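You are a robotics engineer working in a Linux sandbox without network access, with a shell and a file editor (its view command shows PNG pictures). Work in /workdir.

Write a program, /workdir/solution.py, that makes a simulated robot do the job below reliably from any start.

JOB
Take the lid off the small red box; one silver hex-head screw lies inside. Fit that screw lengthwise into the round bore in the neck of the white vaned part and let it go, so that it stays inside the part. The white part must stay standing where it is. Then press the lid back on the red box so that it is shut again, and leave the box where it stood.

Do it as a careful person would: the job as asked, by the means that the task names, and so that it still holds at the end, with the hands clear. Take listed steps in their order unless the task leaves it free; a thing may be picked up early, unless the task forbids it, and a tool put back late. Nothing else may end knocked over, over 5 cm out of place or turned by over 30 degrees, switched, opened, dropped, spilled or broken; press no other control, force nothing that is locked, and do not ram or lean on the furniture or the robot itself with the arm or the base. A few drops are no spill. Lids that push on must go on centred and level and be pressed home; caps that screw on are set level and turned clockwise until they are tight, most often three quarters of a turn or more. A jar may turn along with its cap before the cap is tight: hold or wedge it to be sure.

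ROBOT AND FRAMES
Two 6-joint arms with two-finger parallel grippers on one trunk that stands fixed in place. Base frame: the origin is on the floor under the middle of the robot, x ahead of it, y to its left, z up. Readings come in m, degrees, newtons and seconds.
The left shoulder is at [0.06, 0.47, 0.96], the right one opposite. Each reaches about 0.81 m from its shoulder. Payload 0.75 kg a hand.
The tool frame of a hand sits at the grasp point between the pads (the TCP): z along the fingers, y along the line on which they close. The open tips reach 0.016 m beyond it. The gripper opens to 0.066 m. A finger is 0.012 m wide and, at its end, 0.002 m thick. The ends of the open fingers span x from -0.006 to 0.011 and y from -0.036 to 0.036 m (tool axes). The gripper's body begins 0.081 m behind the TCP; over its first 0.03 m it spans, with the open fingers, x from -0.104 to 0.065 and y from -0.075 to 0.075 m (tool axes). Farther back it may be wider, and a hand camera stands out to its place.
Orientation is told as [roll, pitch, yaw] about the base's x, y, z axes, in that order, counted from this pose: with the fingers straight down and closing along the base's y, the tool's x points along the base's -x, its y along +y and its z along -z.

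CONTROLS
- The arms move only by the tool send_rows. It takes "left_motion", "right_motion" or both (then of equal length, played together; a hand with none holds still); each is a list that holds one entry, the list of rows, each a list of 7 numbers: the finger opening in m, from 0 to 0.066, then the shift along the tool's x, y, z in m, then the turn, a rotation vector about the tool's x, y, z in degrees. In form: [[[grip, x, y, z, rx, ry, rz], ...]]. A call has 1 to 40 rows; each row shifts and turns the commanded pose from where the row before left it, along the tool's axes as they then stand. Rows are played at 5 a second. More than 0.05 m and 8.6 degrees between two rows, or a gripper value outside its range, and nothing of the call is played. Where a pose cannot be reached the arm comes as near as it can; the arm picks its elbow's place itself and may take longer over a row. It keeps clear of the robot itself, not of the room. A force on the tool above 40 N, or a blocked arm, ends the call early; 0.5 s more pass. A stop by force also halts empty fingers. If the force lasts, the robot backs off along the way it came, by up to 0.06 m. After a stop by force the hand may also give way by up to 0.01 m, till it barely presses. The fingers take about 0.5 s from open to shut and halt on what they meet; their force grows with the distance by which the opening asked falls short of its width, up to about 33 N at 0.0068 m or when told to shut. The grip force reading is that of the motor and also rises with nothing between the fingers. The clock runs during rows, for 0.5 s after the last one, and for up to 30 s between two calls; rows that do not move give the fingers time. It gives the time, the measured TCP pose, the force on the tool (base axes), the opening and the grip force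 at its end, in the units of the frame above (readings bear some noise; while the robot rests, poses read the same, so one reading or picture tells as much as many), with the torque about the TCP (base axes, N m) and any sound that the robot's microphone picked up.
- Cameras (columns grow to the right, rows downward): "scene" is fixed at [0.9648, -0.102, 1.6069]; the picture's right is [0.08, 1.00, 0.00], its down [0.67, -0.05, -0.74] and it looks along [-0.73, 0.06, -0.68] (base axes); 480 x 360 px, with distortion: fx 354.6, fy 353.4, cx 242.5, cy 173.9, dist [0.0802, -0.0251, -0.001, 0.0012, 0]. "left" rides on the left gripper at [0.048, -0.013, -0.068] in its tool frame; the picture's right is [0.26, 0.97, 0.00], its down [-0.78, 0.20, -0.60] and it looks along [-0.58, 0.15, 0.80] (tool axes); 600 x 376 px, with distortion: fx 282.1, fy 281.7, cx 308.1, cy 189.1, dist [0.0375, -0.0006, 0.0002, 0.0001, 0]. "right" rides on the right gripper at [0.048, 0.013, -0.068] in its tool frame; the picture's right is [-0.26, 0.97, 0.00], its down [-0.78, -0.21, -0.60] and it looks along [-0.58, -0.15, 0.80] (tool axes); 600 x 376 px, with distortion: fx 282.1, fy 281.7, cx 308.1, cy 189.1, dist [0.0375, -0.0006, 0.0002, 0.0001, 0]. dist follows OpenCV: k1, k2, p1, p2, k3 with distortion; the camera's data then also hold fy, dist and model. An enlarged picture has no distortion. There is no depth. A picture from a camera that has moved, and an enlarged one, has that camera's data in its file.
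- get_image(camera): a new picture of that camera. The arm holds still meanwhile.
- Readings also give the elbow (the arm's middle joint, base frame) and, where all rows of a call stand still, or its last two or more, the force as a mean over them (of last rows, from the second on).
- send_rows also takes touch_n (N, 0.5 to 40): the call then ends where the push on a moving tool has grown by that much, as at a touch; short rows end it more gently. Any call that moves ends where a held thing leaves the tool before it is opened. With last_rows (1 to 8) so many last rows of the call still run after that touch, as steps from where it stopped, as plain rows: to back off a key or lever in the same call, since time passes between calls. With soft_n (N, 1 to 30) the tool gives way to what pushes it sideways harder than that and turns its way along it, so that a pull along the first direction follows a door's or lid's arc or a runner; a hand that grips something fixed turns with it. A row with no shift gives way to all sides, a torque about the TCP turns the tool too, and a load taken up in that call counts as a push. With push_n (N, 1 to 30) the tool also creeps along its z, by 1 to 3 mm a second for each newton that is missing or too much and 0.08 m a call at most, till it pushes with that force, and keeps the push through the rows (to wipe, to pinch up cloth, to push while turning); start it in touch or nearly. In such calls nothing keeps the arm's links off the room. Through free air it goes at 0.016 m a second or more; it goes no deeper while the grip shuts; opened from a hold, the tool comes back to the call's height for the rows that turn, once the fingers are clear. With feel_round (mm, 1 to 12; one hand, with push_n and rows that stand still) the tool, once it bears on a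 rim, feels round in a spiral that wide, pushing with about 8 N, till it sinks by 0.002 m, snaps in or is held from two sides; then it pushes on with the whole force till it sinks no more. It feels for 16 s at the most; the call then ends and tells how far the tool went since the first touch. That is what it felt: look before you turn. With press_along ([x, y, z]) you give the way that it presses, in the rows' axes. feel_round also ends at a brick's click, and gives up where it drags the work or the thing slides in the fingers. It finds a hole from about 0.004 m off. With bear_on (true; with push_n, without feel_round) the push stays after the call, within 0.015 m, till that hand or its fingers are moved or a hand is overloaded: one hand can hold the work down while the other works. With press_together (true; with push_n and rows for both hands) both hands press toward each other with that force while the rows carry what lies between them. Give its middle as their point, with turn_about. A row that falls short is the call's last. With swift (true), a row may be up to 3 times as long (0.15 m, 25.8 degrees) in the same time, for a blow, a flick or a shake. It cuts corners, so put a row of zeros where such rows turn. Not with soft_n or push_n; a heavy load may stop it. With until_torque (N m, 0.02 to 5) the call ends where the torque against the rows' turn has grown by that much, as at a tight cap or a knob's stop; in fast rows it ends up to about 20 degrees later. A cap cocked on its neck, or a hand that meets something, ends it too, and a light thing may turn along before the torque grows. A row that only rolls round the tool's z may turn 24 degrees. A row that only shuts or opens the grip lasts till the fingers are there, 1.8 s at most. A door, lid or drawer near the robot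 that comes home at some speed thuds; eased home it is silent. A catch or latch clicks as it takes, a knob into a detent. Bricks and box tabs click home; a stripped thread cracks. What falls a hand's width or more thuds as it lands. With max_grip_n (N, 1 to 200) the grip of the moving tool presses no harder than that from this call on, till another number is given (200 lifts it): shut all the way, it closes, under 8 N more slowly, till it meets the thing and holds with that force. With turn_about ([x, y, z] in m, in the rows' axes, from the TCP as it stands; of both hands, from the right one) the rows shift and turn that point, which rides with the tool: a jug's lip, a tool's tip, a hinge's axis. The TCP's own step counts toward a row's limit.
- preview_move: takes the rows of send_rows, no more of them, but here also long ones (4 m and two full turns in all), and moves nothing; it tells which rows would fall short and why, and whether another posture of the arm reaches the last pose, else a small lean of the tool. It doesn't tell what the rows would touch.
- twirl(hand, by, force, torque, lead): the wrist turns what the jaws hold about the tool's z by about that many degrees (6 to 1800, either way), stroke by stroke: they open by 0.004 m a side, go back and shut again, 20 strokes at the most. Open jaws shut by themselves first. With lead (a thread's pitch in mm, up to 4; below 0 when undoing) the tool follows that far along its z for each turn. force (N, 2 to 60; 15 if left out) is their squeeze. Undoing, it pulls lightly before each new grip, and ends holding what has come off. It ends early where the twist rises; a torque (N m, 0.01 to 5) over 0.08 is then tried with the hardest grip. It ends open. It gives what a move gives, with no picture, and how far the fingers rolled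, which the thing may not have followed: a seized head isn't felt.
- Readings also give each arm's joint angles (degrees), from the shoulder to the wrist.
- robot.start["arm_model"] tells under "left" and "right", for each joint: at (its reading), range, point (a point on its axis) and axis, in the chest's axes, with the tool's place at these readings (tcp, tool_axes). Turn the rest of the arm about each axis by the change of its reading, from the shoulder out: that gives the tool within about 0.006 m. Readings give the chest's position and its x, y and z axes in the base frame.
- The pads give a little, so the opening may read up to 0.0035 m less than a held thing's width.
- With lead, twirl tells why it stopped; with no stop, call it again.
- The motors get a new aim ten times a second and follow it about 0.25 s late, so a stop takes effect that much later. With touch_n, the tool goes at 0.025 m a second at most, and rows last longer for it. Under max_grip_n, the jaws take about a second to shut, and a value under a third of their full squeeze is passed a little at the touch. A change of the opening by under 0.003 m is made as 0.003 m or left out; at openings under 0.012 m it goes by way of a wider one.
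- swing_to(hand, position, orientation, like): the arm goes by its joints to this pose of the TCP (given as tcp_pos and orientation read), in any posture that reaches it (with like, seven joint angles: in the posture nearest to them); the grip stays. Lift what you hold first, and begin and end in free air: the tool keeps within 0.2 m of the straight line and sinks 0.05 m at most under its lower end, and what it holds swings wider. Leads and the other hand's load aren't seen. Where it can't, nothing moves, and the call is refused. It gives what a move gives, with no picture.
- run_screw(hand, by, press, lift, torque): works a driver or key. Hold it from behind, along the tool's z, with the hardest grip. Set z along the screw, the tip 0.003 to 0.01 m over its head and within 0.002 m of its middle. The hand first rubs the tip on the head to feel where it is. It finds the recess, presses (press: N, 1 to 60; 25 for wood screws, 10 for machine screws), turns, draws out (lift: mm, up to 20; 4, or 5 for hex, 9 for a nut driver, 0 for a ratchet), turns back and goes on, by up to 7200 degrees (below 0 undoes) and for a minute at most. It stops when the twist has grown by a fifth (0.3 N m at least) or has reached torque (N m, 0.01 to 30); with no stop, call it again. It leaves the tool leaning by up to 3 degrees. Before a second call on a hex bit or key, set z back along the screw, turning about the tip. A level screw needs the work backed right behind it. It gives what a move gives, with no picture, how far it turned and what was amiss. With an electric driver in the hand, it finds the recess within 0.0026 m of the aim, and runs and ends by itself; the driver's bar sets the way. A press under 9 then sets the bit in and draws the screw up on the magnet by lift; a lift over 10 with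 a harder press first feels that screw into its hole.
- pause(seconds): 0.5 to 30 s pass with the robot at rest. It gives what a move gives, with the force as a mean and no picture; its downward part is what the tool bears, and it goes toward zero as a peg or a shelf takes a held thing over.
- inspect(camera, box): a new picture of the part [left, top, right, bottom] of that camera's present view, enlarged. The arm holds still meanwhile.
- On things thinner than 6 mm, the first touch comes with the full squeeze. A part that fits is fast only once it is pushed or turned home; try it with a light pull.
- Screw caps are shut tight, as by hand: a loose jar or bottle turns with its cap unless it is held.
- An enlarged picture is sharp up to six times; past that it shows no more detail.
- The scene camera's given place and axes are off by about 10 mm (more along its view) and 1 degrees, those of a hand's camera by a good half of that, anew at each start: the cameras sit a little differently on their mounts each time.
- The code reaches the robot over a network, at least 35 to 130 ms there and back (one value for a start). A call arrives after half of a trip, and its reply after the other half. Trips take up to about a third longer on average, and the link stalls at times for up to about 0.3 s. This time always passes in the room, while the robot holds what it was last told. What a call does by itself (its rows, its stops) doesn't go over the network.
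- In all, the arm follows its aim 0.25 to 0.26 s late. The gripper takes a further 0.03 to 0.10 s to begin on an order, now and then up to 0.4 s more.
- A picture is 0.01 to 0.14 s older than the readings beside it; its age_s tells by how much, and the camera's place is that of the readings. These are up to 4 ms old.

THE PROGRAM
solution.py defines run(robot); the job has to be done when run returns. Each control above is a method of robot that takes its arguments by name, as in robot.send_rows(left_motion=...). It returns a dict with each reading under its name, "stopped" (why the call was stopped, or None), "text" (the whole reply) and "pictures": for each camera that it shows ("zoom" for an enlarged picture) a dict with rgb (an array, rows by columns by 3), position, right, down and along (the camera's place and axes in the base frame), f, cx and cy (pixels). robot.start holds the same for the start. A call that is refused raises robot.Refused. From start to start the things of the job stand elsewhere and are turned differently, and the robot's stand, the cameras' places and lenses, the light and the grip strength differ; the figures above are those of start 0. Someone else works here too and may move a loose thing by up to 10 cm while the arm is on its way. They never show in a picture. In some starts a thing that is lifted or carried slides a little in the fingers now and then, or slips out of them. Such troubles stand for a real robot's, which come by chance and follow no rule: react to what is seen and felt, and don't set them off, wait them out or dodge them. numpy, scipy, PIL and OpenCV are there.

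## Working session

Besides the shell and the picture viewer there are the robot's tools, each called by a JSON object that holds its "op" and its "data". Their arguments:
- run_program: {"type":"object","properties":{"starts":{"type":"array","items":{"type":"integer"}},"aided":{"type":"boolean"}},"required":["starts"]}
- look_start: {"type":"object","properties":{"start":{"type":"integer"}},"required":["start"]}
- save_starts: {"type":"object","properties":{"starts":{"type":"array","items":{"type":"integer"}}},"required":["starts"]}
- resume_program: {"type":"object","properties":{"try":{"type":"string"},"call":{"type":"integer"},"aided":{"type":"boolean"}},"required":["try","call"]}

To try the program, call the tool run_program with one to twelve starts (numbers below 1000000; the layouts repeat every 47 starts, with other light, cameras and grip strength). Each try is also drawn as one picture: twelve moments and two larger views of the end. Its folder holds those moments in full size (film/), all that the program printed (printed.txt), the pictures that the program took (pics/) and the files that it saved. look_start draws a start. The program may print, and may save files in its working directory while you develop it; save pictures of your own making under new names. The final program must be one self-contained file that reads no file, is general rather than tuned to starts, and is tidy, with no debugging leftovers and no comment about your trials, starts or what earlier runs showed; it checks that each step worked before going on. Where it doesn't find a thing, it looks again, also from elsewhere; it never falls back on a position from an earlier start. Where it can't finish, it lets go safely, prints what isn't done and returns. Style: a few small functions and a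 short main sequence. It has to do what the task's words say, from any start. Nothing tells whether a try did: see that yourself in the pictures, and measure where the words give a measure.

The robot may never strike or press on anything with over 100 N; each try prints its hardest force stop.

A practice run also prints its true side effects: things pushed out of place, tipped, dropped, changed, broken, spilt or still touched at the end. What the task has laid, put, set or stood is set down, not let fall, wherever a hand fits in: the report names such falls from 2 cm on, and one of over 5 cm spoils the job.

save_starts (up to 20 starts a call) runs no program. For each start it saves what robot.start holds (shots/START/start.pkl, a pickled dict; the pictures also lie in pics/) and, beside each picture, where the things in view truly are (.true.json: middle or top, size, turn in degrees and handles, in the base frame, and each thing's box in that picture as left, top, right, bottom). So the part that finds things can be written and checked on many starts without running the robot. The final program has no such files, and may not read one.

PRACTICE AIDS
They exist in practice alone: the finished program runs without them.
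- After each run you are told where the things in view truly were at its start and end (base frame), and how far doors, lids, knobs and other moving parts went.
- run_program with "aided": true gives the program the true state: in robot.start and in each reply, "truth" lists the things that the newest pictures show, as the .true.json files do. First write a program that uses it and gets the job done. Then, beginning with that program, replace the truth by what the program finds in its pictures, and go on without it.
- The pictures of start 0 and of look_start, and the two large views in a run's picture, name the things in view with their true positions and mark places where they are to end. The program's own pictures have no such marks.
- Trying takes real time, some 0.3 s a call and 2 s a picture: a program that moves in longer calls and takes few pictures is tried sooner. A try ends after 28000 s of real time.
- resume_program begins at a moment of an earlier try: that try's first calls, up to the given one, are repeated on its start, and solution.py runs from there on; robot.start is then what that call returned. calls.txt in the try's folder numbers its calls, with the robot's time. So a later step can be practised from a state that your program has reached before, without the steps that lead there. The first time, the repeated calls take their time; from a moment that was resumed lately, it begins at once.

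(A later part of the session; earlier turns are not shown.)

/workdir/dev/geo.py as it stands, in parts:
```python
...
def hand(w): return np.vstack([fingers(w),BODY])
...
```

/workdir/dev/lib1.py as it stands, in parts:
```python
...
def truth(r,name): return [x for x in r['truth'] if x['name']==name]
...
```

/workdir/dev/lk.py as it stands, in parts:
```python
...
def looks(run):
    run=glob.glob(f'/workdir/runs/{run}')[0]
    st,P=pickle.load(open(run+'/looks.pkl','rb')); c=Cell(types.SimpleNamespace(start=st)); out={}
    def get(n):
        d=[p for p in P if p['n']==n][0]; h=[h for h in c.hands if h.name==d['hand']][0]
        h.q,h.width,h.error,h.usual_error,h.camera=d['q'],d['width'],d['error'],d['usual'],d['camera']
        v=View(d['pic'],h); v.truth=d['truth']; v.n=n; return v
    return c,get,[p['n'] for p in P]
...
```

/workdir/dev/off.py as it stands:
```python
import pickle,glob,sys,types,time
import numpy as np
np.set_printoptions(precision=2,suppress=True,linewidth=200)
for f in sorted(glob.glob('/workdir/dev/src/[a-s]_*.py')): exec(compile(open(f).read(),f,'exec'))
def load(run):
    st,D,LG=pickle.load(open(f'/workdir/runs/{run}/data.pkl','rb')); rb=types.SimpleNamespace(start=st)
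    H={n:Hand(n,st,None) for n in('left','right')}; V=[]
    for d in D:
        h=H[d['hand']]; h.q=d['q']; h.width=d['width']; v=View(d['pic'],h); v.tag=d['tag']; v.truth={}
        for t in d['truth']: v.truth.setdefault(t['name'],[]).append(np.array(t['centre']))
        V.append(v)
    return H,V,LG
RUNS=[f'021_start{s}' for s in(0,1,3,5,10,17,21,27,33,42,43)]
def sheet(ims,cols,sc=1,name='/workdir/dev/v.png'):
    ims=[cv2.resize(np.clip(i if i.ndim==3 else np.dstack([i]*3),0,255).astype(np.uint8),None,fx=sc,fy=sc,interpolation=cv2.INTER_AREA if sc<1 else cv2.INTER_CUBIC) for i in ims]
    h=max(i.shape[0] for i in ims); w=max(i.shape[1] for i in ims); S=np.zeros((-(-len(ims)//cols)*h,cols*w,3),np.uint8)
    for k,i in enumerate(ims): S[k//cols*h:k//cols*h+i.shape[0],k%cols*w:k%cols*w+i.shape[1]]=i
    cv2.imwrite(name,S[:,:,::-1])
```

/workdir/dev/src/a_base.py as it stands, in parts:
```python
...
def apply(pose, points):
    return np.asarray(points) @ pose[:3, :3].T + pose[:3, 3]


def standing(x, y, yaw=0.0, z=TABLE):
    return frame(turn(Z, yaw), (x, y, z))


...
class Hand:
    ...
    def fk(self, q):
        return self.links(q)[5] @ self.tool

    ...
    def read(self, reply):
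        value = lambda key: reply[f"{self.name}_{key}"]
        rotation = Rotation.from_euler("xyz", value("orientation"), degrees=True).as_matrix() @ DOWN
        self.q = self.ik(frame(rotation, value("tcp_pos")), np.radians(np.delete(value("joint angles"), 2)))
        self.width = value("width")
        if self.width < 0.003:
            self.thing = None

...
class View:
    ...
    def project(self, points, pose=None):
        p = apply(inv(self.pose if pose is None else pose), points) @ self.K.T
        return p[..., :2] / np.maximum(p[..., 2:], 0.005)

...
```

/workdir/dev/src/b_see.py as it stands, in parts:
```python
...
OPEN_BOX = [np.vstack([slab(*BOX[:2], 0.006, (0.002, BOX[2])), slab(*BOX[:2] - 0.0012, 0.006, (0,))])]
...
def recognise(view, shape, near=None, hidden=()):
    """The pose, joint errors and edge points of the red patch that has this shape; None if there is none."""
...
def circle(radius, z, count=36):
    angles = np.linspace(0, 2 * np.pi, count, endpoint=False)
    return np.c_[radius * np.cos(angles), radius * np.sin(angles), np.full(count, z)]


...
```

```bash
cd /workdir; cat dev/debug.py dev/lk.py dev/build.sh; ls runs | tail -12; cut -c1-230 runs/095_start2/printed.txt | head -120
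```

```text
import time, pickle
np.set_printoptions(precision=1, suppress=True, linewidth=220)
class Watch:
    def __init__(s, robot):
        s.robot, s.start, s.Refused, s.truth, s.t, s.n, s.pics = robot, robot.start, robot.Refused, {}, 0, 0, []
        s.take(robot.start)
    def take(s, r):
        s.t = r.get("time_s", s.t)
        for k in s.truth: s.truth[k]["old"] = "~"
        for t in r.get("truth", []) or []: s.truth[t["name"]] = dict(t, old="")
        for l in r["text"].splitlines():
            if not l.startswith(("left_", "right_", "chest", "time_s", "truth", "arm_model")) and s.n and "picture" not in l and "joints allow" not in l and "so far" not in l and l != "taken": print("   TEXT", s.n, l[:260])
    def __getattr__(s, k):
        def f(**a):
            r = getattr(s.robot, k)(**a); s.n += 1; s.take(r); return r
        return f
def watch(robot):
    global W
    W = Watch(robot); return W
def note(*a): print("%3d" % W.n, *a)
def state():
    out = []
    for k, n in (("parts box", "B"), ("parts box lid", "L"), ("boxed bolt", "S"), ("calibration master", "W")):
        t = W.truth.get(k)
        if t: out.append("%s%s(%.1f %.1f %.1f y%d t%d)" % (n, t["old"], *(np.array(t["centre"]) * 1e3), t["yaw"], t["tilt"]))
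    return " ".join(out)
def off_truth(name, pose):
    t = W.truth.get({"box": "parts box", "lid": "parts box lid"}[name])
    return t and ("off", (pose[:2, 3] - t["centre"][:2]) * 1e3)
def snapshot(cell, hand=None):
    if W.truth: W.get_image(camera=hand.name if hand else "scene")
_look = Hand.look
def _logged(self):
    p = self.call("get_image", camera=self.name)["pictures"][self.name]
    W.pics.append(dict(n=W.n, hand=self.name, pic=p, q=self.q, width=self.width, error=self.error, usual=self.usual_error, camera=self.camera, truth={k: dict(v) for k, v in W.truth.items()}))
    return View(p, self)
Hand.look = _logged
_run = run
def run(robot):
    t = time.process_time()
    try: _run(robot)
    finally:
        print("cpu", round(time.process_time() - t), "sim", W.t, "calls", W.n)
        pickle.dump((dict(robot.start), W.pics), open("looks.pkl", "wb"))
def note(*a): print(*a)
exec(open('/workdir/dev/off.py').read())
def looks(run):
    run=glob.glob(f'/workdir/runs/{run}')[0]
    st,P=pickle.load(open(run+'/looks.pkl','rb')); c=Cell(types.SimpleNamespace(start=st)); out={}
    def get(n):
        d=[p for p in P if p['n']==n][0]; h=[h for h in c.hands if h.name==d['hand']][0]
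        h.q,h.width,h.error,h.usual_error,h.camera=d['q'],d['width'],d['error'],d['usual'],d['camera']
        v=View(d['pic'],h); v.truth=d['truth']; v.n=n; return v
    return c,get,[p['n'] for p in P]
def lab(v,im=None):
    im=np.ascontiguousarray(np.clip(v.rgb if im is None else im,0,255).astype(np.uint8)); cv2.putText(im,f'{v.n} {v.hand.name}',(5,20),0,.7,(255,255,0),2); return im
if __name__=='__main__':
    c,get,ns=looks(sys.argv[1]); print(ns)
    sel=[n for n in ns if int(sys.argv[2])<=n<=int(sys.argv[3])]
    sheet([lab(get(n)) for n in sel],3,float(sys.argv[4]) if len(sys.argv)>4 else .75)
cd /workdir
if [ "$1" = final ]; then cat dev/src/[a-s]_*.py | grep -v '# dbg$' > solution.py; else cat dev/src/[a-s]_*.py dev/debug.py $2 > solution.py; fi
python3 -c "import ast;ast.parse(open('solution.py').read())"; wc -l solution.py
092_start2
092_start3
092_start5
092_start6
093_start1
094_start1
095_start0
095_start2
095_start3
095_start4
095_start5
095_start6
 21     route left 2
 35     route right 2
 38     route right 2
 41     route right 2
 46 calibrated 9 1.31 [-1.6 -0.8  0.7  4.1 -1.9  2.7] [-1.1 -0.2  0.5  0.1  1.1 -1.8]
 46    mouth [466.4 251.4 941. ] 0.38 0.88
 46 done survey B(430.0 110.0 802.0 y-90 t0) L(430.0 110.0 835.0 y-90 t0) W(466.0 252.0 860.0 y-6 t0)
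 46 plan left [ 41.2  50.2  78.4  89.7  41.6 -57.8]
 48    mouth [471.  253.9 939.8] 0.15 0.48
 48     route left 2
 50   located box left [-0.9 -1.6] 0.5 [-0.   0.1  0.   0.5 -0.2 -0. ] ('off', array([ 5.1, -3.3]))
 54   at handle left [ 1.2 -0.3  1.5]
 56   gripped lid 0.0488 B(430.0 109.0 803.0 y-90 t0) L(430.0 109.0 835.0 y-90 t0) W(466.0 252.0 860.0 y-6 t0)
 56     route right 4
 59   located box right [-15.6   2.6] -0.8 [-0.2  0.7  0.6  0.4 -2.5  0.7] ('off', array([-9.4, -0.8]))
 64   pry from [ -0.4 -56.6  33.7] B(432.0 117.0 805.0 y-90 t1) L(433.0 117.0 838.0 y-90 t1) W(466.0 252.0 860.0 y-6 t0)
   TEXT 65 heard: pop
 65   pry 4 rel [-0.4  0.5  2.7] A [2.6 2.1 1.8] B(435.0 119.0 802.0 y-90 t0) L(435.0 119.0 839.0 y-90 t1) W(466.0 252.
 69   lifted B(435.0 119.0 802.0 y-90 t0) L(430.0 110.0 866.0 y-90 t0) S(435.0 138.0 793.0 y-91 t0) W(466.0 252.0 860.0 y-6 t0)
 69     route right 2
 73 held lid [-0.3  0.2 -0.5] [-0.4  1.1 -0.1] [0.1 0.1 0.3]
 73     route left 4
 76   lid laid [-60. 220.] B(435.0 119.0 802.0 y-90 t0) L(356.0 330.0 790.0 y-91 t0) S(435.0 138.0 793.0 y-91 t0) W(466.0 252.0 860.0 y-6 t0)
 79 done take_lid_off B(435.0 119.0 802.0 y-90 t0) L(356.0 323.0 790.0 y-91 t0) S(435.0 138.0 793.0 y-91 t0) W(466.0 252.0 860.0 y-6 t0)
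 79     route left 2
 81    streak 0.0112 0.01 257
 83    streak 0.0576 0.0083 717
 83 screw True [ 0.4 19.1] -3.2 B(435.0 119.0 802.0 y-90 t0) L(356.0 323.0 790.0 y-91 t0) S(435.0 138.0 793.0 y-91 t0) W(466.0 252.0 860.0 y-6 t0)
 83     route left 2
 86    mouth [469.6 253.1 939.3] 0.19 0.74
 86     route left 2
 88   located box left [ 1.6 -7.7] 0.9 [ 0.   0.1 -0.  -0.1 -0.3  0. ] ('off', array([ 5.8, -1.9]))
 95   at screw left -1 [ 0.4 -1.6  1.4] B(435.0 118.0 802.0 y-90 t0) L(356.0 323.0 790.0 y-91 t0) S(435.0 137.0 793.0 y-91 t0) W(466.0 252.0 860.0 y-6 t0)
 98   gripped screw 0.0085 B(435.0 118.0 802.0 y-90 t0) L(356.0 323.0 790.0 y-91 t0) S(436.0 138.0 793.0 y-94 t1) W(466.0 252.0 860.0 y-6 t0)
 99     route left 2
101    mouth [470.2 253.  939.4] 0.56 0.56
103    mouth [469.7 252.4 939.9] 0.59 0.48
106   over bore 0.008 B(435.0 118.0 802.0 y-90 t0) L(356.0 323.0 790.0 y-91 t0) S(464.0 253.0 977.0 y-78 t89) W(466.0 252.0 860.0 y-6 t0)
108   in bore 0.0085 [-0.7 -0.1 -3. ] B(435.0 118.0 802.0 y-90 t0) L(356.0 323.0 790.0 y-91 t0) S(463.0 252.0 954.0 y-77 t89) W(466.0 252.0 860.0 y-6 t0)
113     route left 3
116    mouth [469.7 253.3 941. ] 0.71 0.56
118    mouth [470.1 252.5 938.6] 0.72 0.62
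118    bore -0.92 0.29 59.598602 55.083496
118   seen False B(435.0 118.0 802.0 y-90 t0) L(356.0 323.0 790.0 y-91 t0) S(465.0 252.0 834.0 y-63 t94) W(466.0 252.0 860.0 y-6 t0)
118     route left 3
120 done fit_screw B(435.0 118.0 802.0 y-90 t0) L(356.0 323.0 790.0 y-91 t0) S(465.0 252.0 834.0 y-63 t94) W(466.0 252.0 860.0 y-6 t0)
122    no mouth 0.04
124    mouth [469.3 252.  939.9] 0.47 0.78
124     route left 2
126   located box left [ 0.9 -4.2] 0.6 [-0.   0.1 -0.1  0.6 -0.4 -0. ] ('off', array([ 6.7, -5.1]))
126     route left 2
128    mouth [470.7 250.9 939.7] 0.48 0.8
130   located lid left [ 3.  -6.7] -0.4 [-0.1 -0.1 -0.1 -0.3 -0.1  0. ] ('off', array([ 6.6, -0.5]))
135   at handle left [2.2 0.8 1. ]
137   gripped lid 0.0488 B(435.0 118.0 802.0 y-90 t0) L(358.0 325.0 790.0 y-91 t0) S(465.0 252.0 834.0 y-63 t94) W(466.0 252.0 860.0 y-6 t0)
138     route left 3
140 held lid [-2.9  0.9  0.2] [-1.4 -0.5 -1.3] [0.3 0.8 1.5]
143   over box [ 0.5 -0.8  8.2] B(435.0 118.0 802.0 y-90 t0) L(437.0 115.0 841.0 y-89 t2) S(465.0 252.0 834.0 y-63 t94) W(466.0 252.0 860.0 y-6 t0)
145   press 5 B(436.0 117.0 803.0 y-90 t1) L(438.0 114.0 836.0 y-89 t2) S(465.0 252.0 834.0 y-63 t94) W(466.0 252.0 860.0 y-6 t0)
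146   press 9 B(436.0 117.0 803.0 y-90 t1) L(438.0 114.0 836.0 y-89 t1) S(465.0 252.0 834.0 y-63 t94) W(466.0 252.0 860.0 y-6 t0)
147   press 13 B(436.0 117.0 803.0 y-90 t1) L(438.0 114.0 836.0 y-89 t1) S(465.0 252.0 834.0 y-63 t94) W(466.0 252.0 860.0 y-6 t0)
148   press 18 B(436.0 117.0 803.0 y-90 t1) L(438.0 114.0 835.0 y-89 t1) S(465.0 252.0 834.0 y-63 t94) W(466.0 252.0 860.0 y-6 t0)
put_lid_on: the lid did not snap on
148      B(436.0 117.0 803.0 y-90 t1) L(438.0 114.0 835.0 y-89 t1) S(465.0 252.0 834.0 y-63 t94) W(466.0 252.0 860.0 y-6 t0)
152 held lid [-2.5  0.4  1. ] [-1.1 -2.1 -0.8] [0.2 1.  5.9]
152     route left 2
154   lid laid [ -80. -120.] B(436.0 117.0 802.0 y-90 t0) L(362.0 -5.0 792.0 y-58 t2) S(465.0 252.0 834.0 y-63 t94) W(466.0 252.0 860.0 y-6 t0)
157     route left 2
160    mouth [470.5 251.7 940.4] 0.31 0.92
160     route left 3
162   located box left [-39.   -1.2] 1.2 [-0.2 -0.   0.1  6.1  5.  -0. ] ('off', array([-33.3,  -5.3]))
put_lid_on: the box is not where it was
162      B(436.0 117.0 802.0 y-90 t0) L(362.0 -5.0 790.0 y-58 t0) S(465.0 252.0 834.0 y-63 t94) W(466.0 252.0 860.0 y-6 t0)
163     route left 2
167    no mouth 0.06
169    mouth [468.8 252.4 940.2] 0.45 0.75
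169     route left 2
171   located box left [51.8 -2.9] -0.6 [-0.   0.1  0.  -0.7 -2.5 -0. ] ('off', array([18.5, -8.3]))
put_lid_on: the box is not where it was
171      B(436.0 117.0 802.0 y-90 t0) L(362.0 -5.0 790.0 y-58 t0) S(465.0 252.0 834.0 y-63 t94) W(466.0 252.0 860.0 y-6 t0)
176    mouth [470.6 251.6 940.6] 0.33 0.92
176     route left 2
178   located box left [-27.8   4. ] -0.1 [-0.3 -0.   0.2  2.9  1.6  0. ] ('off', array([-9.3, -4.3]))
180   located lid left [10.5  1.9] 1.6 [ 0.1  0.2  0.1 -0.9 -0.1 -0. ] ('off', array([10.2, -0.2]))
185   at handle left [-0.3 -1.4  0.7]
187   gripped lid 0.0488 B(436.0 117.0 802.0 y-90 t0) L(363.0 -6.0 790.0 y-57 t0) S(465.0 252.0 834.0 y-63 t94) W(466.0 252.0 860.0 y-6 t0)
188     route left 2
190 held lid [-0.7  0.2 -0.4] [ 0.  -0.3  0.1] [0.1 0.2 0.3]
193   over box [0.2 0.7 5.4] B(436.0 117.0 802.0 y-90 t0) L(430.0 115.0 839.0 y-90 t3) S(465.0 252.0 834.0 y-63 t94) W(466.0 252.0 860.0 y-6 t0)
195   press 5 B(436.0 117.0 802.0 y-90 t0) L(430.0 116.0 835.0 y-90 t0) S(465.0 252.0 834.0 y-63 t94) W(466.0 252.0 860.0 y-6 t0)
196   press 9 B(436.0 117.0 802.0 y-90 t0) L(430.0 116.0 835.0 y-90 t0) S(465.0 252.0 834.0 y-63 t94) W(466.0 252.0 860.0 y-6 t0)
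197   press 13 B(436.0 117.0 802.0 y-90 t0) L(430.0 116.0 835.0 y-90 t0) S(465.0 252.0 834.0 y-63 t94) W(466.0 252.0 860.0 y-6 t0)
198   press 18 B(435.0 117.0 802.0 y-90 t0) L(430.0 116.0 835.0 y-90 t0) S(465.0 252.0 834.0 y-63 t94) W(466.0 252.0 860.0 y-6 t0)
put_lid_on: the lid did not snap on
198      B(435.0 117.0 802.0 y-90 t0) L(430.0 116.0 835.0 y-90 t0) S(465.0 252.0 834.0 y-63 t94) W(466.0 252.0 860.0 y-6 t0)
202 held lid [-0.3  0.1  0.1] [-0.7  3.2 -0.3] [0.2 0.3 0.7]
202     route left 3
205   lid laid [-80. 220.] B(435.0 118.0 802.0 y-90 t0) L(351.0 333.0 792.0 y-91 t2) S(465.0 252.0 834.0 y-63 t94) W(466.0 252.0 860.0 y-6 t0)
211    mouth [470.5 253.2 940.1] 0.19 0.49
211     route left 2
213   located box left [23.7 -3.2] 0.4 [-0.1  0.1 -0.1 -0.1 -2.1  0. ] ('off', array([15.4, -8.5]))
215    mouth [470.8 250.7 939.6] 0.48 0.76
217   located lid left [10.7 -2.4] -1.6 [ 0.  -0.1 -0.1 -0.1 -0.2  0. ] ('off', array([ 6.4, -2.6]))
222   at handle left [ 0.9 -0.3  1. ]
224   gripped lid 0.0488 B(435.0 118.0 802.0 y-90 t0) L(351.0 332.0 790.0 y-91 t0) S(465.0 252.0 834.0 y-63 t94) W(466.0 252.0 860.0 y-6 t0)
225     route left 3
228 held lid [-2.8  1.1  0.6] [-1.7 -1.8 -1.6] [0.2 0.8 3.2]
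231   over box [ 0.4 -0.1  6.6] B(435.0 118.0 802.0 y-90 t0) L(440.0 114.0 840.0 y-87 t4) S(465.0 252.0 834.0 y-63 t94) W(466.0 252.0 860.0 y-6 t0)
233   press 5 B(436.0 116.0 804.0 y-90 t2) L(441.0 111.0 837.0 y-88 t2) S(465.0 252.0 834.0 y-63 t94) W(466.0 252.0 860.0 y-6 t0)
234   press 9 B(436.0 116.0 804.0 y-90 t2) L(441.0 111.0 836.0 y-88 t2) S(465.0 252.0 834.0 y-63 t94) W(466.0 252.0 860.0 y-6 t0)
235   press 13 B(436.0 116.0 803.0 y-90 t1) L(441.0 111.0 836.0 y-88 t2) S(465.0 252.0 834.0 y-63 t94) W(466.0 252.0 860.0 y-6 t0)
236   press 18 B(436.0 116.0 803.0 y-90 t1) L(441.0 112.0 836.0 y-88 t2) S(465.0 252.0 834.0 y-63 t94) W(466.0 252.0 860.0 y-6 t0)
put_lid_on: the lid did not snap on
236      B(436.0 116.0 803.0 y-90 t1) L(441.0 112.0 836.0 y-88 t2) S(465.0 252.0 834.0 y-63 t94) W(466.0 252.0 860.0 y-6 t0)
240 held lid [-1.6  0.8  0.6] [-1.7 -3.6 -1.5] [0.2 1.2 4.5]
240     route left 5
243   lid laid [-100.  220.] B(436.0 117.0 802.0 y-90 t0) L(345.0 330.0 794.0 y-87 t4) S(465.0 252.0 834.0 y-63 t94) W(466.0 252.0 860.0 y-6 t0)
249    mouth [470.2 251.7 940.8] 0.31 0.93
249     route left 3
251   located box left [-29.9   2.6] -0.1 [-0.3  0.   0.1  3.7  2.5  0. ] ('off', array([-15.5,  -5. ]))
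```

```bash
cd /workdir; python3 dev/lk.py 095_start2 126 251 0.62; cat dev/off.py
```

```text
[4, 6, 8, 11, 13, 15, 18, 21, 24, 27, 29, 33, 35, 38, 41, 44, 48, 50, 59, 73, 81, 83, 86, 88, 101, 103, 116, 118, 122, 124, 126, 128, 130, 140, 152, 160, 162, 167, 169, 171, 176, 178, 180, 190, 202, 211, 213, 215, 217, 228, 240, 249, 251, 254, 256, 267, 279]
import pickle,glob,sys,types,time
import numpy as np
np.set_printoptions(precision=2,suppress=True,linewidth=200)
for f in sorted(glob.glob('/workdir/dev/src/[a-s]_*.py')): exec(compile(open(f).read(),f,'exec'))
def load(run):
    st,D,LG=pickle.load(open(f'/workdir/runs/{run}/data.pkl','rb')); rb=types.SimpleNamespace(start=st)
    H={n:Hand(n,st,None) for n in('left','right')}; V=[]
    for d in D:
        h=H[d['hand']]; h.q=d['q']; h.width=d['width']; v=View(d['pic'],h); v.tag=d['tag']; v.truth={}
        for t in d['truth']: v.truth.setdefault(t['name'],[]).append(np.array(t['centre']))
        V.append(v)
    return H,V,LG
RUNS=[f'021_start{s}' for s in(0,1,3,5,10,17,21,27,33,42,43)]
def sheet(ims,cols,sc=1,name='/workdir/dev/v.png'):
    ims=[cv2.resize(np.clip(i if i.ndim==3 else np.dstack([i]*3),0,255).astype(np.uint8),None,fx=sc,fy=sc,interpolation=cv2.INTER_AREA if sc<1 else cv2.INTER_CUBIC) for i in ims]
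    h=max(i.shape[0] for i in ims); w=max(i.shape[1] for i in ims); S=np.zeros((-(-len(ims)//cols)*h,cols*w,3),np.uint8)
    for k,i in enumerate(ims): S[k//cols*h:k//cols*h+i.shape[0],k%cols*w:k%cols*w+i.shape[1]]=i
    cv2.imwrite(name,S[:,:,::-1])
```

View /workdir/dev/v.png

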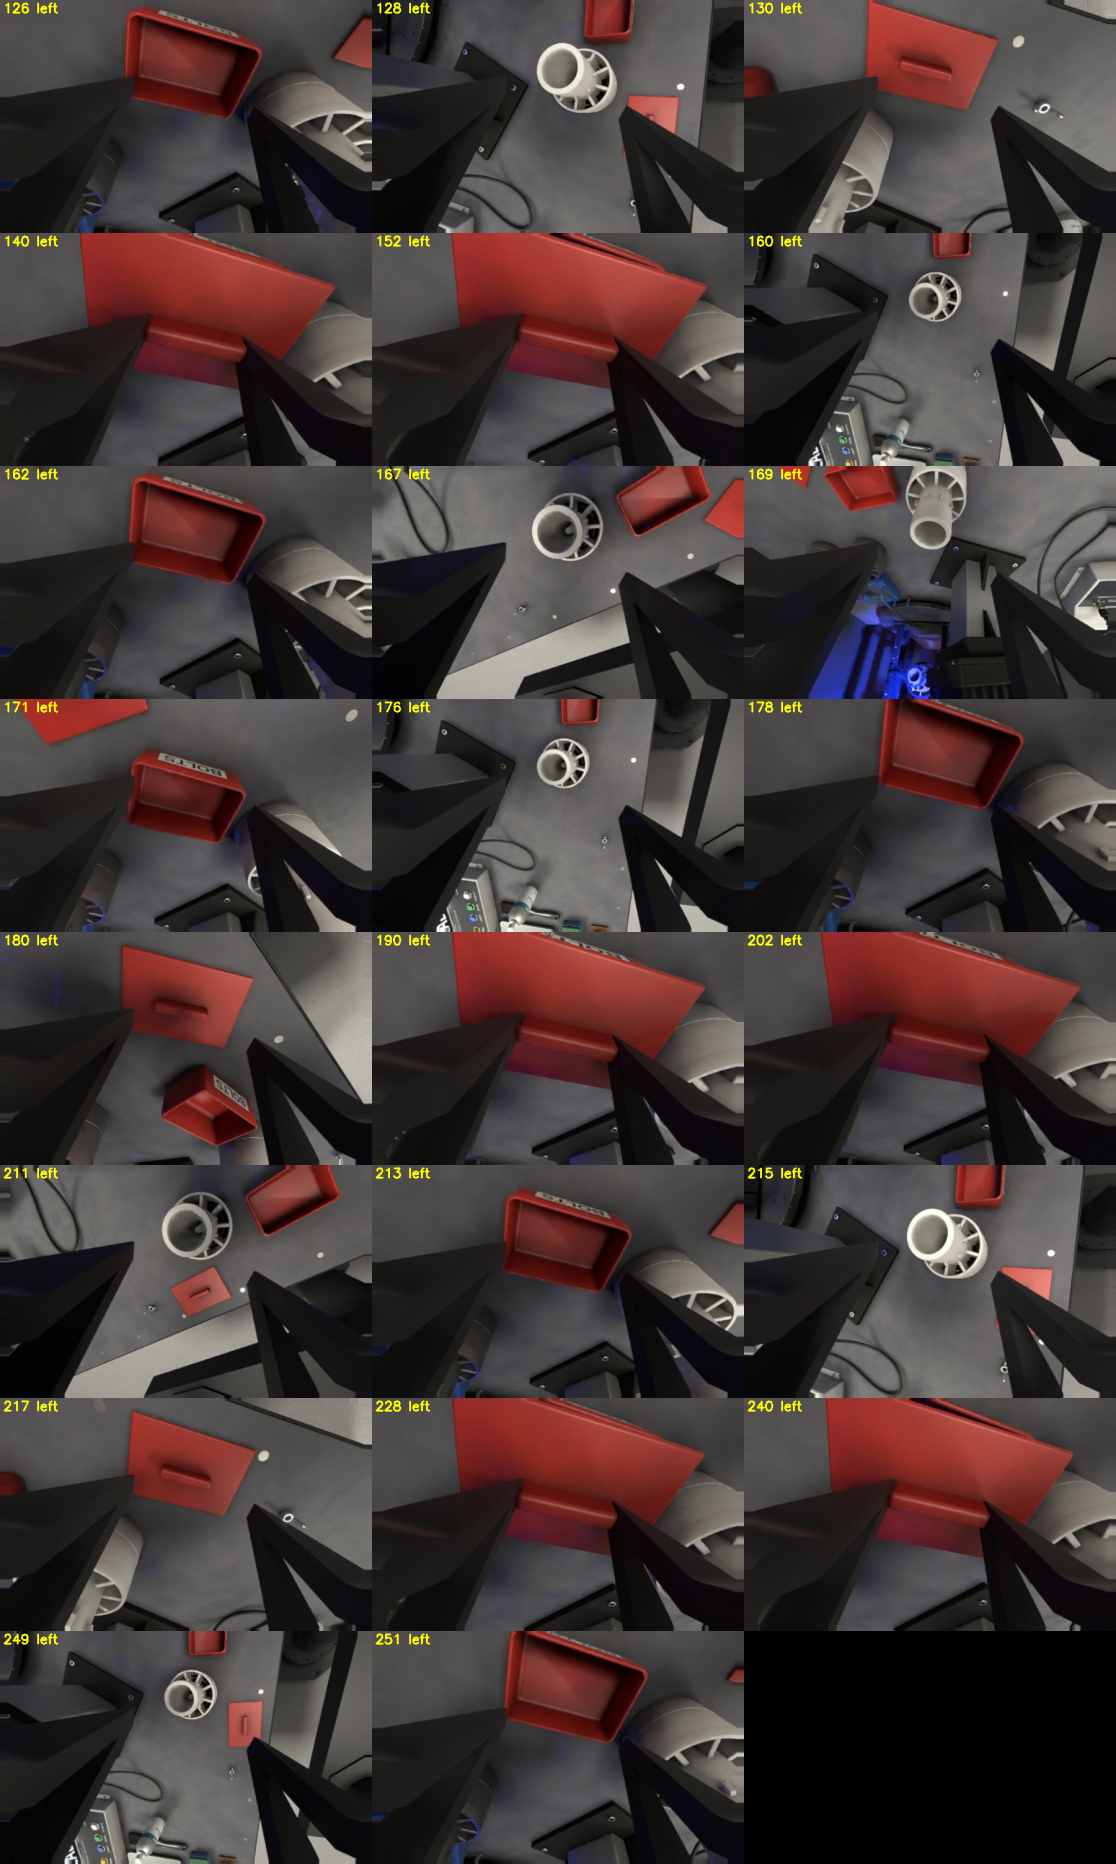

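```bash
cd /workdir; cat > dev/o1.py <<'E'
import sys; sys.argv=sys.argv[:1]+sys.argv[1:]
__name__='x'; exec(open('/workdir/dev/lk.py').read())
c,get,ns=looks('095_start2'); ims=[]
for n in (126,162,171,178,213,251):
    v=get(n); t=v.truth['parts box']; known=standing(*t['centre'][:2],t['yaw']+90)
    f=recognise(v,OPEN_BOX,known)
    print(n,(f[0]-known)[:2,3]*1e3,np.degrees(f[1]-v.hand.usual_error))
    S=2.5; im=cv2.resize(np.clip(v.rgb*1.5,0,255).astype(np.uint8),None,fx=S,fy=S,interpolation=cv2.INTER_CUBIC)
    P=lambda p:tuple(((p+.5)*S-.5).round().astype(int))
    for p in f[2]: cv2.circle(im,P(p),1,(0,255,0),-1)
    cam=v.hand.fk(v.q+f[1])@v.hand.camera
    for p in v.project(apply(f[0],OPEN_BOX[0]),cam): cv2.circle(im,P(p),1,(0,255,255),-1)
    ims.append(im[:520,450:1200])
sheet(ims,2)
E
python3 dev/o1.py
```

```text
126 [ 6.72 -5.09] [-0.03  0.05 -0.07  0.56 -0.35 -0.  ]
162 [-33.26  -5.33] [-0.21 -0.03  0.1   6.06  4.98 -0.  ]
171 [18.51 -8.26] [-0.    0.12  0.01 -0.7  -2.54 -0.01]
178 [-9.31 -4.29] [-0.27 -0.03  0.19  2.85  1.58  0.02]
213 [15.43 -8.54] [-0.09  0.11 -0.07 -0.09 -2.08  0.01]
251 [-15.51  -4.99] [-0.27  0.02  0.14  3.67  2.48  0.01]
```

View /workdir/dev/v.png

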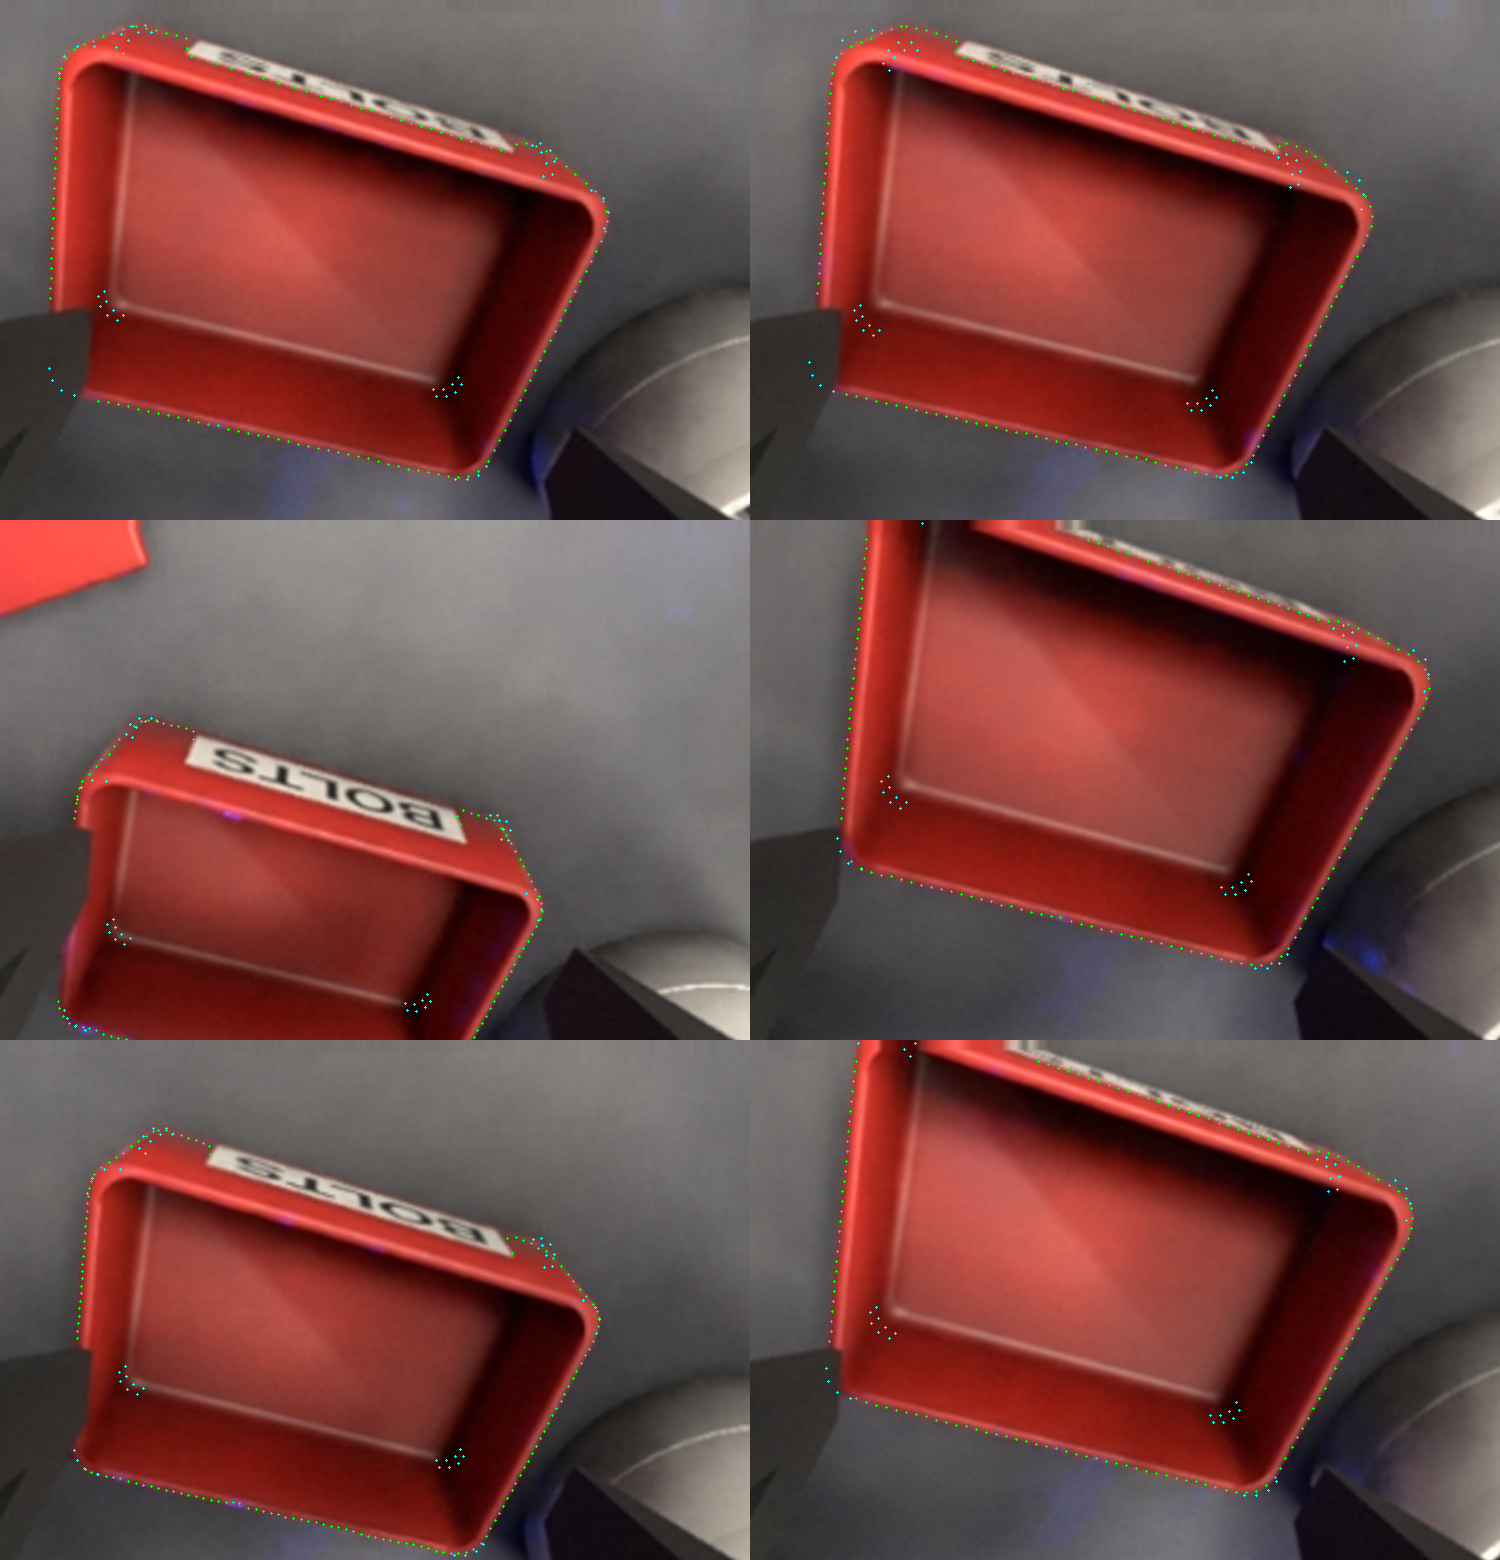

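```bash
cd /workdir; grep -v "route\|streak" runs/095_start3/printed.txt | cut -c1-200 | head -60; echo ======; grep -v "route\|streak" runs/095_start0/printed.txt | cut -c1-200 | head -70
```

```text
 46 calibrated 10 1.51 [-1.6 -0.2 -0.4  4.2  0.9 -2. ] [-1.4 -1.   1.   0.5 -0.8 -2.2]
 46    mouth [519.2  -0.7 944.4] 0.54 0.9
 46 done survey B(480.0 -289.0 802.0 y-90 t0) L(480.0 -289.0 835.0 y-90 t0) W(512.0 6.0 860.0 y-34 t0)
 46 carry right [-30.  90.] 20
 48   located box right [-6.9  1.3] -0.5 [-0.1 -0.   0.2  0.9  0.8 -0. ] ('off', array([-2.6, -7.1]))
 53   at handle right [0.7 0.4 1.5]
 55   gripped lid 0.049 B(481.0 -287.0 802.0 y-90 t0) L(481.0 -287.0 835.0 y-90 t0) W(512.0 6.0 860.0 y-34 t0)
 62 plan right [ 64.4  58.4  60.9 -88.5  19.3 134.1]
 64    mouth [519.6  -4.9 944.8] 0.74 0.58
 66   located box right [5.7 4.2] 0.0 [0.1 0.  0.1 0.5 0.2 0.1] ('off', array([ 3.1, -7.2]))
 70   at handle right [2.4 1.3 2.4]
 72   gripped lid 0.049 B(462.0 -194.0 803.0 y-70 t0) L(462.0 -194.0 836.0 y-70 t0) W(512.0 6.0 860.0 y-34 t0)
 75    mouth [510.8   1.7 942.3] 0.64 0.55
 78   located box left [ 2.4 -0.9] -0.1 [-0.  -0.3  0.3  0.4  1.8 -0. ] ('off', array([ -0.6, -10.1]))
 84   pry from [-0.9 57.  35.8] B(464.0 -198.0 806.0 y-69 t1) L(463.0 -197.0 839.0 y-69 t1) W(512.0 6.0 860.0 y-34 t0)
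 85   pry 4 rel [-0.2 -0.5  0.1] A [ 1.2 -1.7  0.7] B(465.0 -199.0 807.0 y-69 t1) L(465.0 -199.0 840.0 y-69 t1) W(512.0 6.
 86   pry 6 rel [-0.2 -0.5  0.7] A [ 2.2 -3.3  1.2] B(466.0 -201.0 807.0 y-69 t1) L(466.0 -201.0 840.0 y-69 t1) W(512.0 6.
   TEXT 87 heard: pop
 87   pry 7 rel [ 0.1 -1.7  1.4] A [ 3.1 -3.9  1.6] B(468.0 -205.0 803.0 y-72 t1) L(466.0 -201.0 841.0 y-70 t1) W(512.0 6.
 91   lifted B(467.0 -204.0 802.0 y-72 t0) L(462.0 -195.0 864.0 y-69 t0) W(512.0 6.0 860.0 y-34 t0)
 95 held lid [ 2.3  0.  -1.1] [-0.1  0.4  0.2] [0.1 0.1 0.2]
 97   lid laid [ 120. -100.] B(467.0 -204.0 802.0 y-72 t0) L(584.0 -295.0 790.0 y-99 t0) W(512.0 6.0 860.0 y-34 t0)
100 done take_lid_off B(467.0 -204.0 802.0 y-72 t0) L(585.0 -295.0 790.0 y-99 t0) W(512.0 6.0 860.0 y-34 t0)
102 screw True [0.8 5.2] 0.6 B(467.0 -204.0 802.0 y-72 t0) L(585.0 -295.0 790.0 y-99 t0) S(465.0 -198.0 793.0 y-71 t0) W(512.0 6.0 860.0 y-34 t0)
105    no mouth 0.1
107    mouth [521.9  -3.1 943.9] 0.52 0.72
109   located box right [ 4.3 -1.1] 0.5 [ 0.   0.2  0.  -0.4 -0.   0. ] ('off', array([  6.5, -11.1]))
116   at screw right 1 [ 0.5 -0.3  0.4] B(468.0 -203.0 802.0 y-71 t0) L(585.0 -295.0 790.0 y-99 t0) S(466.0 -197.0 793.0 y-70 t0) W(512.0 6.0 860.0 y-34 t0)
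119   gripped screw 0.0086 B(471.0 -202.0 802.0 y-72 t0) L(585.0 -295.0 790.0 y-99 t0) S(467.0 -197.0 793.0 y-72 t1) W(512.0 6.0 860.0 y-34 t0)
122    mouth [522.7  -3.5 943.7] 0.71 0.62
124    mouth [522.3  -4.6 943.5] 0.82 0.49
127   over bore 0.022 B(471.0 -203.0 802.0 y-72 t0) L(585.0 -295.0 790.0 y-99 t0) S(515.0 10.0 983.0 y145 t90) W(512.0 6.0 860.0 y-34 t0)
129   in bore 0.0086 [-0.6 -1.3 -0.7] B(471.0 -203.0 802.0 y-72 t0) L(585.0 -295.0 790.0 y-99 t0) S(513.0 8.0 949.0 y137 t91) W(512.0 6.0 860.0 y-34 t0)
fit_screw: the right hand does not reach
134      B(471.0 -203.0 802.0 y-72 t0) L(585.0 -295.0 790.0 y-99 t0) S(504.0 -3.0 919.0 y-29 t89) W(512.0 6.0 860.0 y-34 t0)
fit_screw: the left hand does not reach
161      B(471.0 -203.0 802.0 y-72 t0) L~(585.0 -295.0 790.0 y-99 t0) S~(504.0 -3.0 919.0 y-29 t89) W(512.0 6.0 860.0 y-34 t0)
165 screw True [9.8 3.9] -34.6 B(471.0 -203.0 802.0 y-72 t0) L(585.0 -295.0 790.0 y-99 t0) S~(504.0 -3.0 919.0 y-29 t89) W(512.0 6.0 860.0 y-34 t0)
168    mouth [522.   -2.6 944.4] 0.48 0.82
170   located box right [ 0.2 -2.9] 0.3 [ 0.  -0.   0.2 -0.1  0.9 -0. ] ('off', array([  0.3, -11.5]))
177   at screw right -1 [2.7 1.  2.8] B(472.0 -202.0 802.0 y-71 t0) L(585.0 -295.0 790.0 y-99 t0) S~(504.0 -3.0 919.0 y-29 t89) W(512.0 6.0 860.0 y-34 t0)
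180   gripped screw 0.0 B(473.0 -202.0 802.0 y-71 t0) L(585.0 -295.0 790.0 y-99 t0) S~(504.0 -3.0 919.0 y-29 t89) W(512.0 6.0 860.0 y-34 t0)
fit_screw: the fingers missed the screw
180      B(473.0 -202.0 802.0 y-71 t0) L(585.0 -295.0 790.0 y-99 t0) S~(504.0 -3.0 919.0 y-29 t89) W(512.0 6.0 860.0 y-34 t0)
fit_screw: the left hand does not reach
211      B(473.0 -202.0 802.0 y-71 t0) L~(585.0 -295.0 790.0 y-99 t0) S~(504.0 -3.0 919.0 y-29 t89) W(512.0 6.0 860.0 y-34 t0)
fit_screw: the left hand does not reach
235      B(473.0 -202.0 802.0 y-71 t0) L~(585.0 -295.0 790.0 y-99 t0) S~(504.0 -3.0 919.0 y-29 t89) W(512.0 6.0 860.0 y-34 t0)
239 screw True [13.7  9. ] -34.7 B(473.0 -202.0 802.0 y-71 t0) L(585.0 -295.0 790.0 y-99 t0) S~(504.0 -3.0 919.0 y-29 t89) W(512.0 6.0 860.0 y-34 t0)
242    mouth [520.9  -4.8 944.7] 0.48 0.55
244   located box right [-1.5  2.3] -0.4 [ 0.  -0.   0.1  0.5  0.7  0.2] ('off', array([ 0.7, -7.1]))
251   at screw right -1 [1.6 1.4 2.3] B(476.0 -200.0 802.0 y-71 t0) L(585.0 -295.0 790.0 y-99 t0) S~(504.0 -3.0 919.0 y-29 t89) W(512.0 6.0 860.0 y-34 t0)
254   gripped screw 0.0 B(477.0 -200.0 802.0 y-71 t0) L(585.0 -295.0 790.0 y-99 t0) S~(504.0 -3.0 919.0 y-29 t89) W(512.0 6.0 860.0 y-34 t0)
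fit_screw: the fingers missed the screw
254      B(477.0 -200.0 802.0 y-71 t0) L(585.0 -295.0 790.0 y-99 t0) S~(504.0 -3.0 919.0 y-29 t89) W(512.0 6.0 860.0 y-34 t0)
Not done: fit_screw
cpu 29 sim 624.1 calls 261
======
 44 calibrated 9 1.45 [ 0.9 -0.8  0.2 -1.8  0.2  2.2] [-2.  -0.2 -0.3  3.3  3.8  0.5]
 44    mouth [363.6 327.2 941.2] 0.32 0.86
 44 done survey B(430.0 73.0 802.0 y-90 t0) L(430.0 73.0 835.0 y-90 t0) W(367.0 327.0 860.0 y79 t0)
 44 plan left [ 38.6  45.9  87.8 -86.1 -43.2 114.8]
 46   located box left [-16.9  -1.4] 1.4 [-0.2  0.   0.2  3.1  1.7  0. ] ('off', array([-16. ,  -2.3]))
 51   at handle left [ 0.6 -0.8  2.6]
 53   gripped lid 0.0488 B(431.0 70.0 803.0 y-90 t0) L(431.0 70.0 835.0 y-90 t0) W(367.0 327.0 860.0 y79 t0)
 56   located box right [14.2  3.8] -1.1 [ 0.   0.4  0.   0.2 -0.5 -0.1] ('off', array([-2.8,  4.5]))
 62   pry from [ -0.2 -57.   34.9] B(434.0 77.0 806.0 y-90 t1) L(434.0 76.0 839.0 y-90 t1) W(367.0 327.0 860.0 y79 t0)
   TEXT 63 heard: pop
 63   pry 4 rel [0.7 3.6 1.2] A [-0.1 -0.3  2.8] B(433.0 80.0 802.0 y-88 t0) L(434.0 76.0 841.0 y-90 t1) W(367.0 327.0 
 67   lifted B(433.0 80.0 802.0 y-88 t0) L(430.0 72.0 866.0 y-90 t0) S(433.0 98.0 793.0 y-90 t0) W(367.0 327.0 860.0 y79 t0)
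 71 held lid [-3.7 -0.3  1.4] [ 1.8 -2.4  1.7] [0.3 0.9 8.9]
take_lid_off: the left hand has no clear way
 71      B(433.0 80.0 802.0 y-88 t0) L(431.0 71.0 873.0 y-90 t1) S(433.0 98.0 793.0 y-90 t0) W(367.0 327.0 860.0 y79 t0)
 75 held lid [-2.7 -0.2  0.8] [ 0.3 -2.7  0.1] [0.6 2.1 9.7]
 77   lid laid [ 60. 160.] B(433.0 80.0 802.0 y-88 t0) L(513.0 237.0 790.0 y-93 t0) S(433.0 98.0 793.0 y-90 t0) W(367.0 327.0 860.0 y79 t0)
 81 done take_lid_off B(433.0 80.0 802.0 y-88 t0) L(514.0 237.0 790.0 y-93 t0) S(433.0 98.0 793.0 y-90 t0) W(367.0 327.0 860.0 y79 t0)
 83 screw True [ 1.3 18.3] -2.6 B(433.0 80.0 802.0 y-88 t0) L(514.0 237.0 790.0 y-93 t0) S(433.0 98.0 793.0 y-90 t0) W(367.0 327.0 860.0 y79 t0)
 85    no mouth 0.1
 87    mouth [364.5 327.8 940.2] 0.29 0.72
 90   located box left [0.1 4.4] -0.7 [-0.   0.1  0.3  0.8  1.1  0. ] ('off', array([-9.3,  4.4]))
 97   at screw left 1 [1.3 0.7 0.8] B(433.0 80.0 802.0 y-88 t0) L(514.0 237.0 790.0 y-93 t0) S(434.0 97.0 793.0 y-90 t0) W(367.0 327.0 860.0 y79 t0)
100   gripped screw 0.0083 B(434.0 80.0 802.0 y-90 t0) L(514.0 237.0 790.0 y-93 t0) S(434.0 96.0 793.0 y-92 t1) W(367.0 327.0 860.0 y79 t0)
   TEXT 101 stopped in row 5 (left hand): the held thing left the tool; the commanded pose is now the measured one
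fit_screw: stopped in row 5 (left hand): the held thing left the tool; the commanded pose is now the measured one
101      B(437.0 80.0 802.0 y-91 t0) L(514.0 237.0 790.0 y-93 t0) S(458.0 96.0 790.0 y-94 t119) W(367.0 327.0 860.0 y79 t0)
123 screw True [19.9 12. ] 172.8 B(437.0 80.0 802.0 y-91 t0) L(514.0 237.0 790.0 y-93 t0) S(458.0 96.0 790.0 y-94 t119) W(400.0 261.0 860.0 y79 t0)
125   located box left [-8.2  5.9] -0.1 [ 0.  -0.5 -0.1  1.1  0.6 -0.2] ('off', array([-2.2, -3.9]))
132   at screw left 1 [ 3.9 -2.3  8.6] B(444.0 77.0 802.0 y-93 t0) L(514.0 237.0 790.0 y-93 t0) S(464.0 92.0 790.0 y-96 t119) W(400.0 261.0 860.0 y79 t0)
135   gripped screw 0.0085 B(445.0 77.0 802.0 y-93 t0) L(514.0 237.0 790.0 y-93 t0) S(467.0 92.0 790.0 y-92 t119) W(400.0 261.0 860.0 y79 t0)
   TEXT 136 stopped in row 7 (left hand): the held thing left the tool; the commanded pose is now the measured one
fit_screw: stopped in row 7 (left hand): the held thing left the tool; the commanded pose is now the measured one
136      B(446.0 78.0 802.0 y-94 t0) L(514.0 237.0 790.0 y-93 t0) S(467.0 78.0 790.0 y-89 t119) W(400.0 261.0 860.0 y79 t0)
142 screw True [ 20.3 -12.3] -174.1 B(446.0 78.0 802.0 y-94 t0) L(514.0 237.0 790.0 y-93 t0) S(467.0 78.0 790.0 y-89 t119) W(400.0 261.0 860.0 y79 t0)
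145   located box left [28.3  7.3] -1.9 [-0.   0.2  0.   0.4  0.   0.1] ('off', array([-1.7,  0.6]))
152   at screw left -1 [ 2.1 -2.   3.9] B(451.0 75.0 802.0 y-93 t0) L(514.0 237.0 790.0 y-93 t0) S(472.0 76.0 790.0 y-89 t120) W(400.0 261.0 860.0 y79 t0)
155   gripped screw 0.0085 B(450.0 76.0 802.0 y-93 t0) L(514.0 237.0 790.0 y-93 t0) S(472.0 76.0 791.0 y-83 t121) W(400.0 261.0 860.0 y79 t0)
158    no mouth 0.14
160    mouth [397.1 261.7 940.2] 0.4 0.88
fit_screw: the white part has been moved
160      B(449.0 76.0 802.0 y-93 t0) L(514.0 237.0 790.0 y-93 t0) S(360.0 401.0 1083.0 y-2 t139) W(400.0 261.0 860.0 y79 t0)
165    mouth [398.2 263.6 939.9] 0.55 0.65
167    mouth [399.2 264.8 940.5] 0.67 0.54
170   over bore 0.014 B(449.0 76.0 802.0 y-93 t0) L(514.0 237.0 790.0 y-93 t0) S(409.0 262.0 994.0 y-42 t85) W(400.0 261.0 860.0 y79 t0)
172   in bore 0.0083 [-0.2  0.4 -0.2] B(449.0 76.0 802.0 y-93 t0) L(514.0 237.0 790.0 y-93 t0) S(407.0 261.0 967.0 y-36 t85) W(400.0 261.0 860.0 y79 t0)
179    mouth [397.8 263.6 943.2] 0.59 0.49
179    bore -0.22 0.37 85.95798 66.832535
179   seen True B(449.0 76.0 802.0 y-93 t0) L(514.0 237.0 790.0 y-93 t0) S(397.0 259.0 835.0 y-113 t86) W(400.0 261.0 860.0 y79 t0)
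180 done fit_screw B(449.0 76.0 802.0 y-93 t0) L(514.0 237.0 790.0 y-93 t0) S(397.0 259.0 835.0 y-113 t86) W(400.0 261.0 860.0 y79 t0)
put_lid_on: no hand reaches both the lid and the box
180      B(449.0 76.0 802.0 y-93 t0) L(514.0 237.0 790.0 y-93 t0) S(397.0 259.0 835.0 y-113 t86) W(400.0 261.0 860.0 y79 t0)
put_lid_on: no hand reaches both the lid and the box
182      B(449.0 76.0 802.0 y-93 t0) L(514.0 237.0 790.0 y-93 t0) S(397.0 259.0 835.0 y-113 t86) W(400.0 261.0 860.0 y79 t0)
put_lid_on: no hand reaches both the lid and the box
184      B(449.0 76.0 802.0 y-93 t0) L(514.0 237.0 790.0 y-93 t0) S(397.0 259.0 835.0 y-113 t86) W(400.0 261.0 860.0 y79 t0)
put_lid_on: no hand reaches both the lid and the box
186      B(449.0 76.0 802.0 y-93 t0) L(514.0 237.0 790.0 y-93 t0) S(397.0 259.0 835.0 y-113 t86) W(400.0 261.0 860.0 y79 t0)
put_lid_on: no hand reaches both the lid and the box
188      B(449.0 76.0 802.0 y-93 t0) L(514.0 237.0 790.0 y-93 t0) S(397.0 259.0 835.0 y-113 t86) W(400.0 261.0 860.0 y79 t0)
put_lid_on: no hand reaches both the lid and the box
190      B(449.0 76.0 802.0 y-93 t0) L(514.0 237.0 790.0 y-93 t0) S(397.0 259.0 835.0 y-113 t86) W(400.0 261.0 860.0 y79 t0)
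Not done: put_lid_on
cpu 19 sim 462.5 calls 192
```

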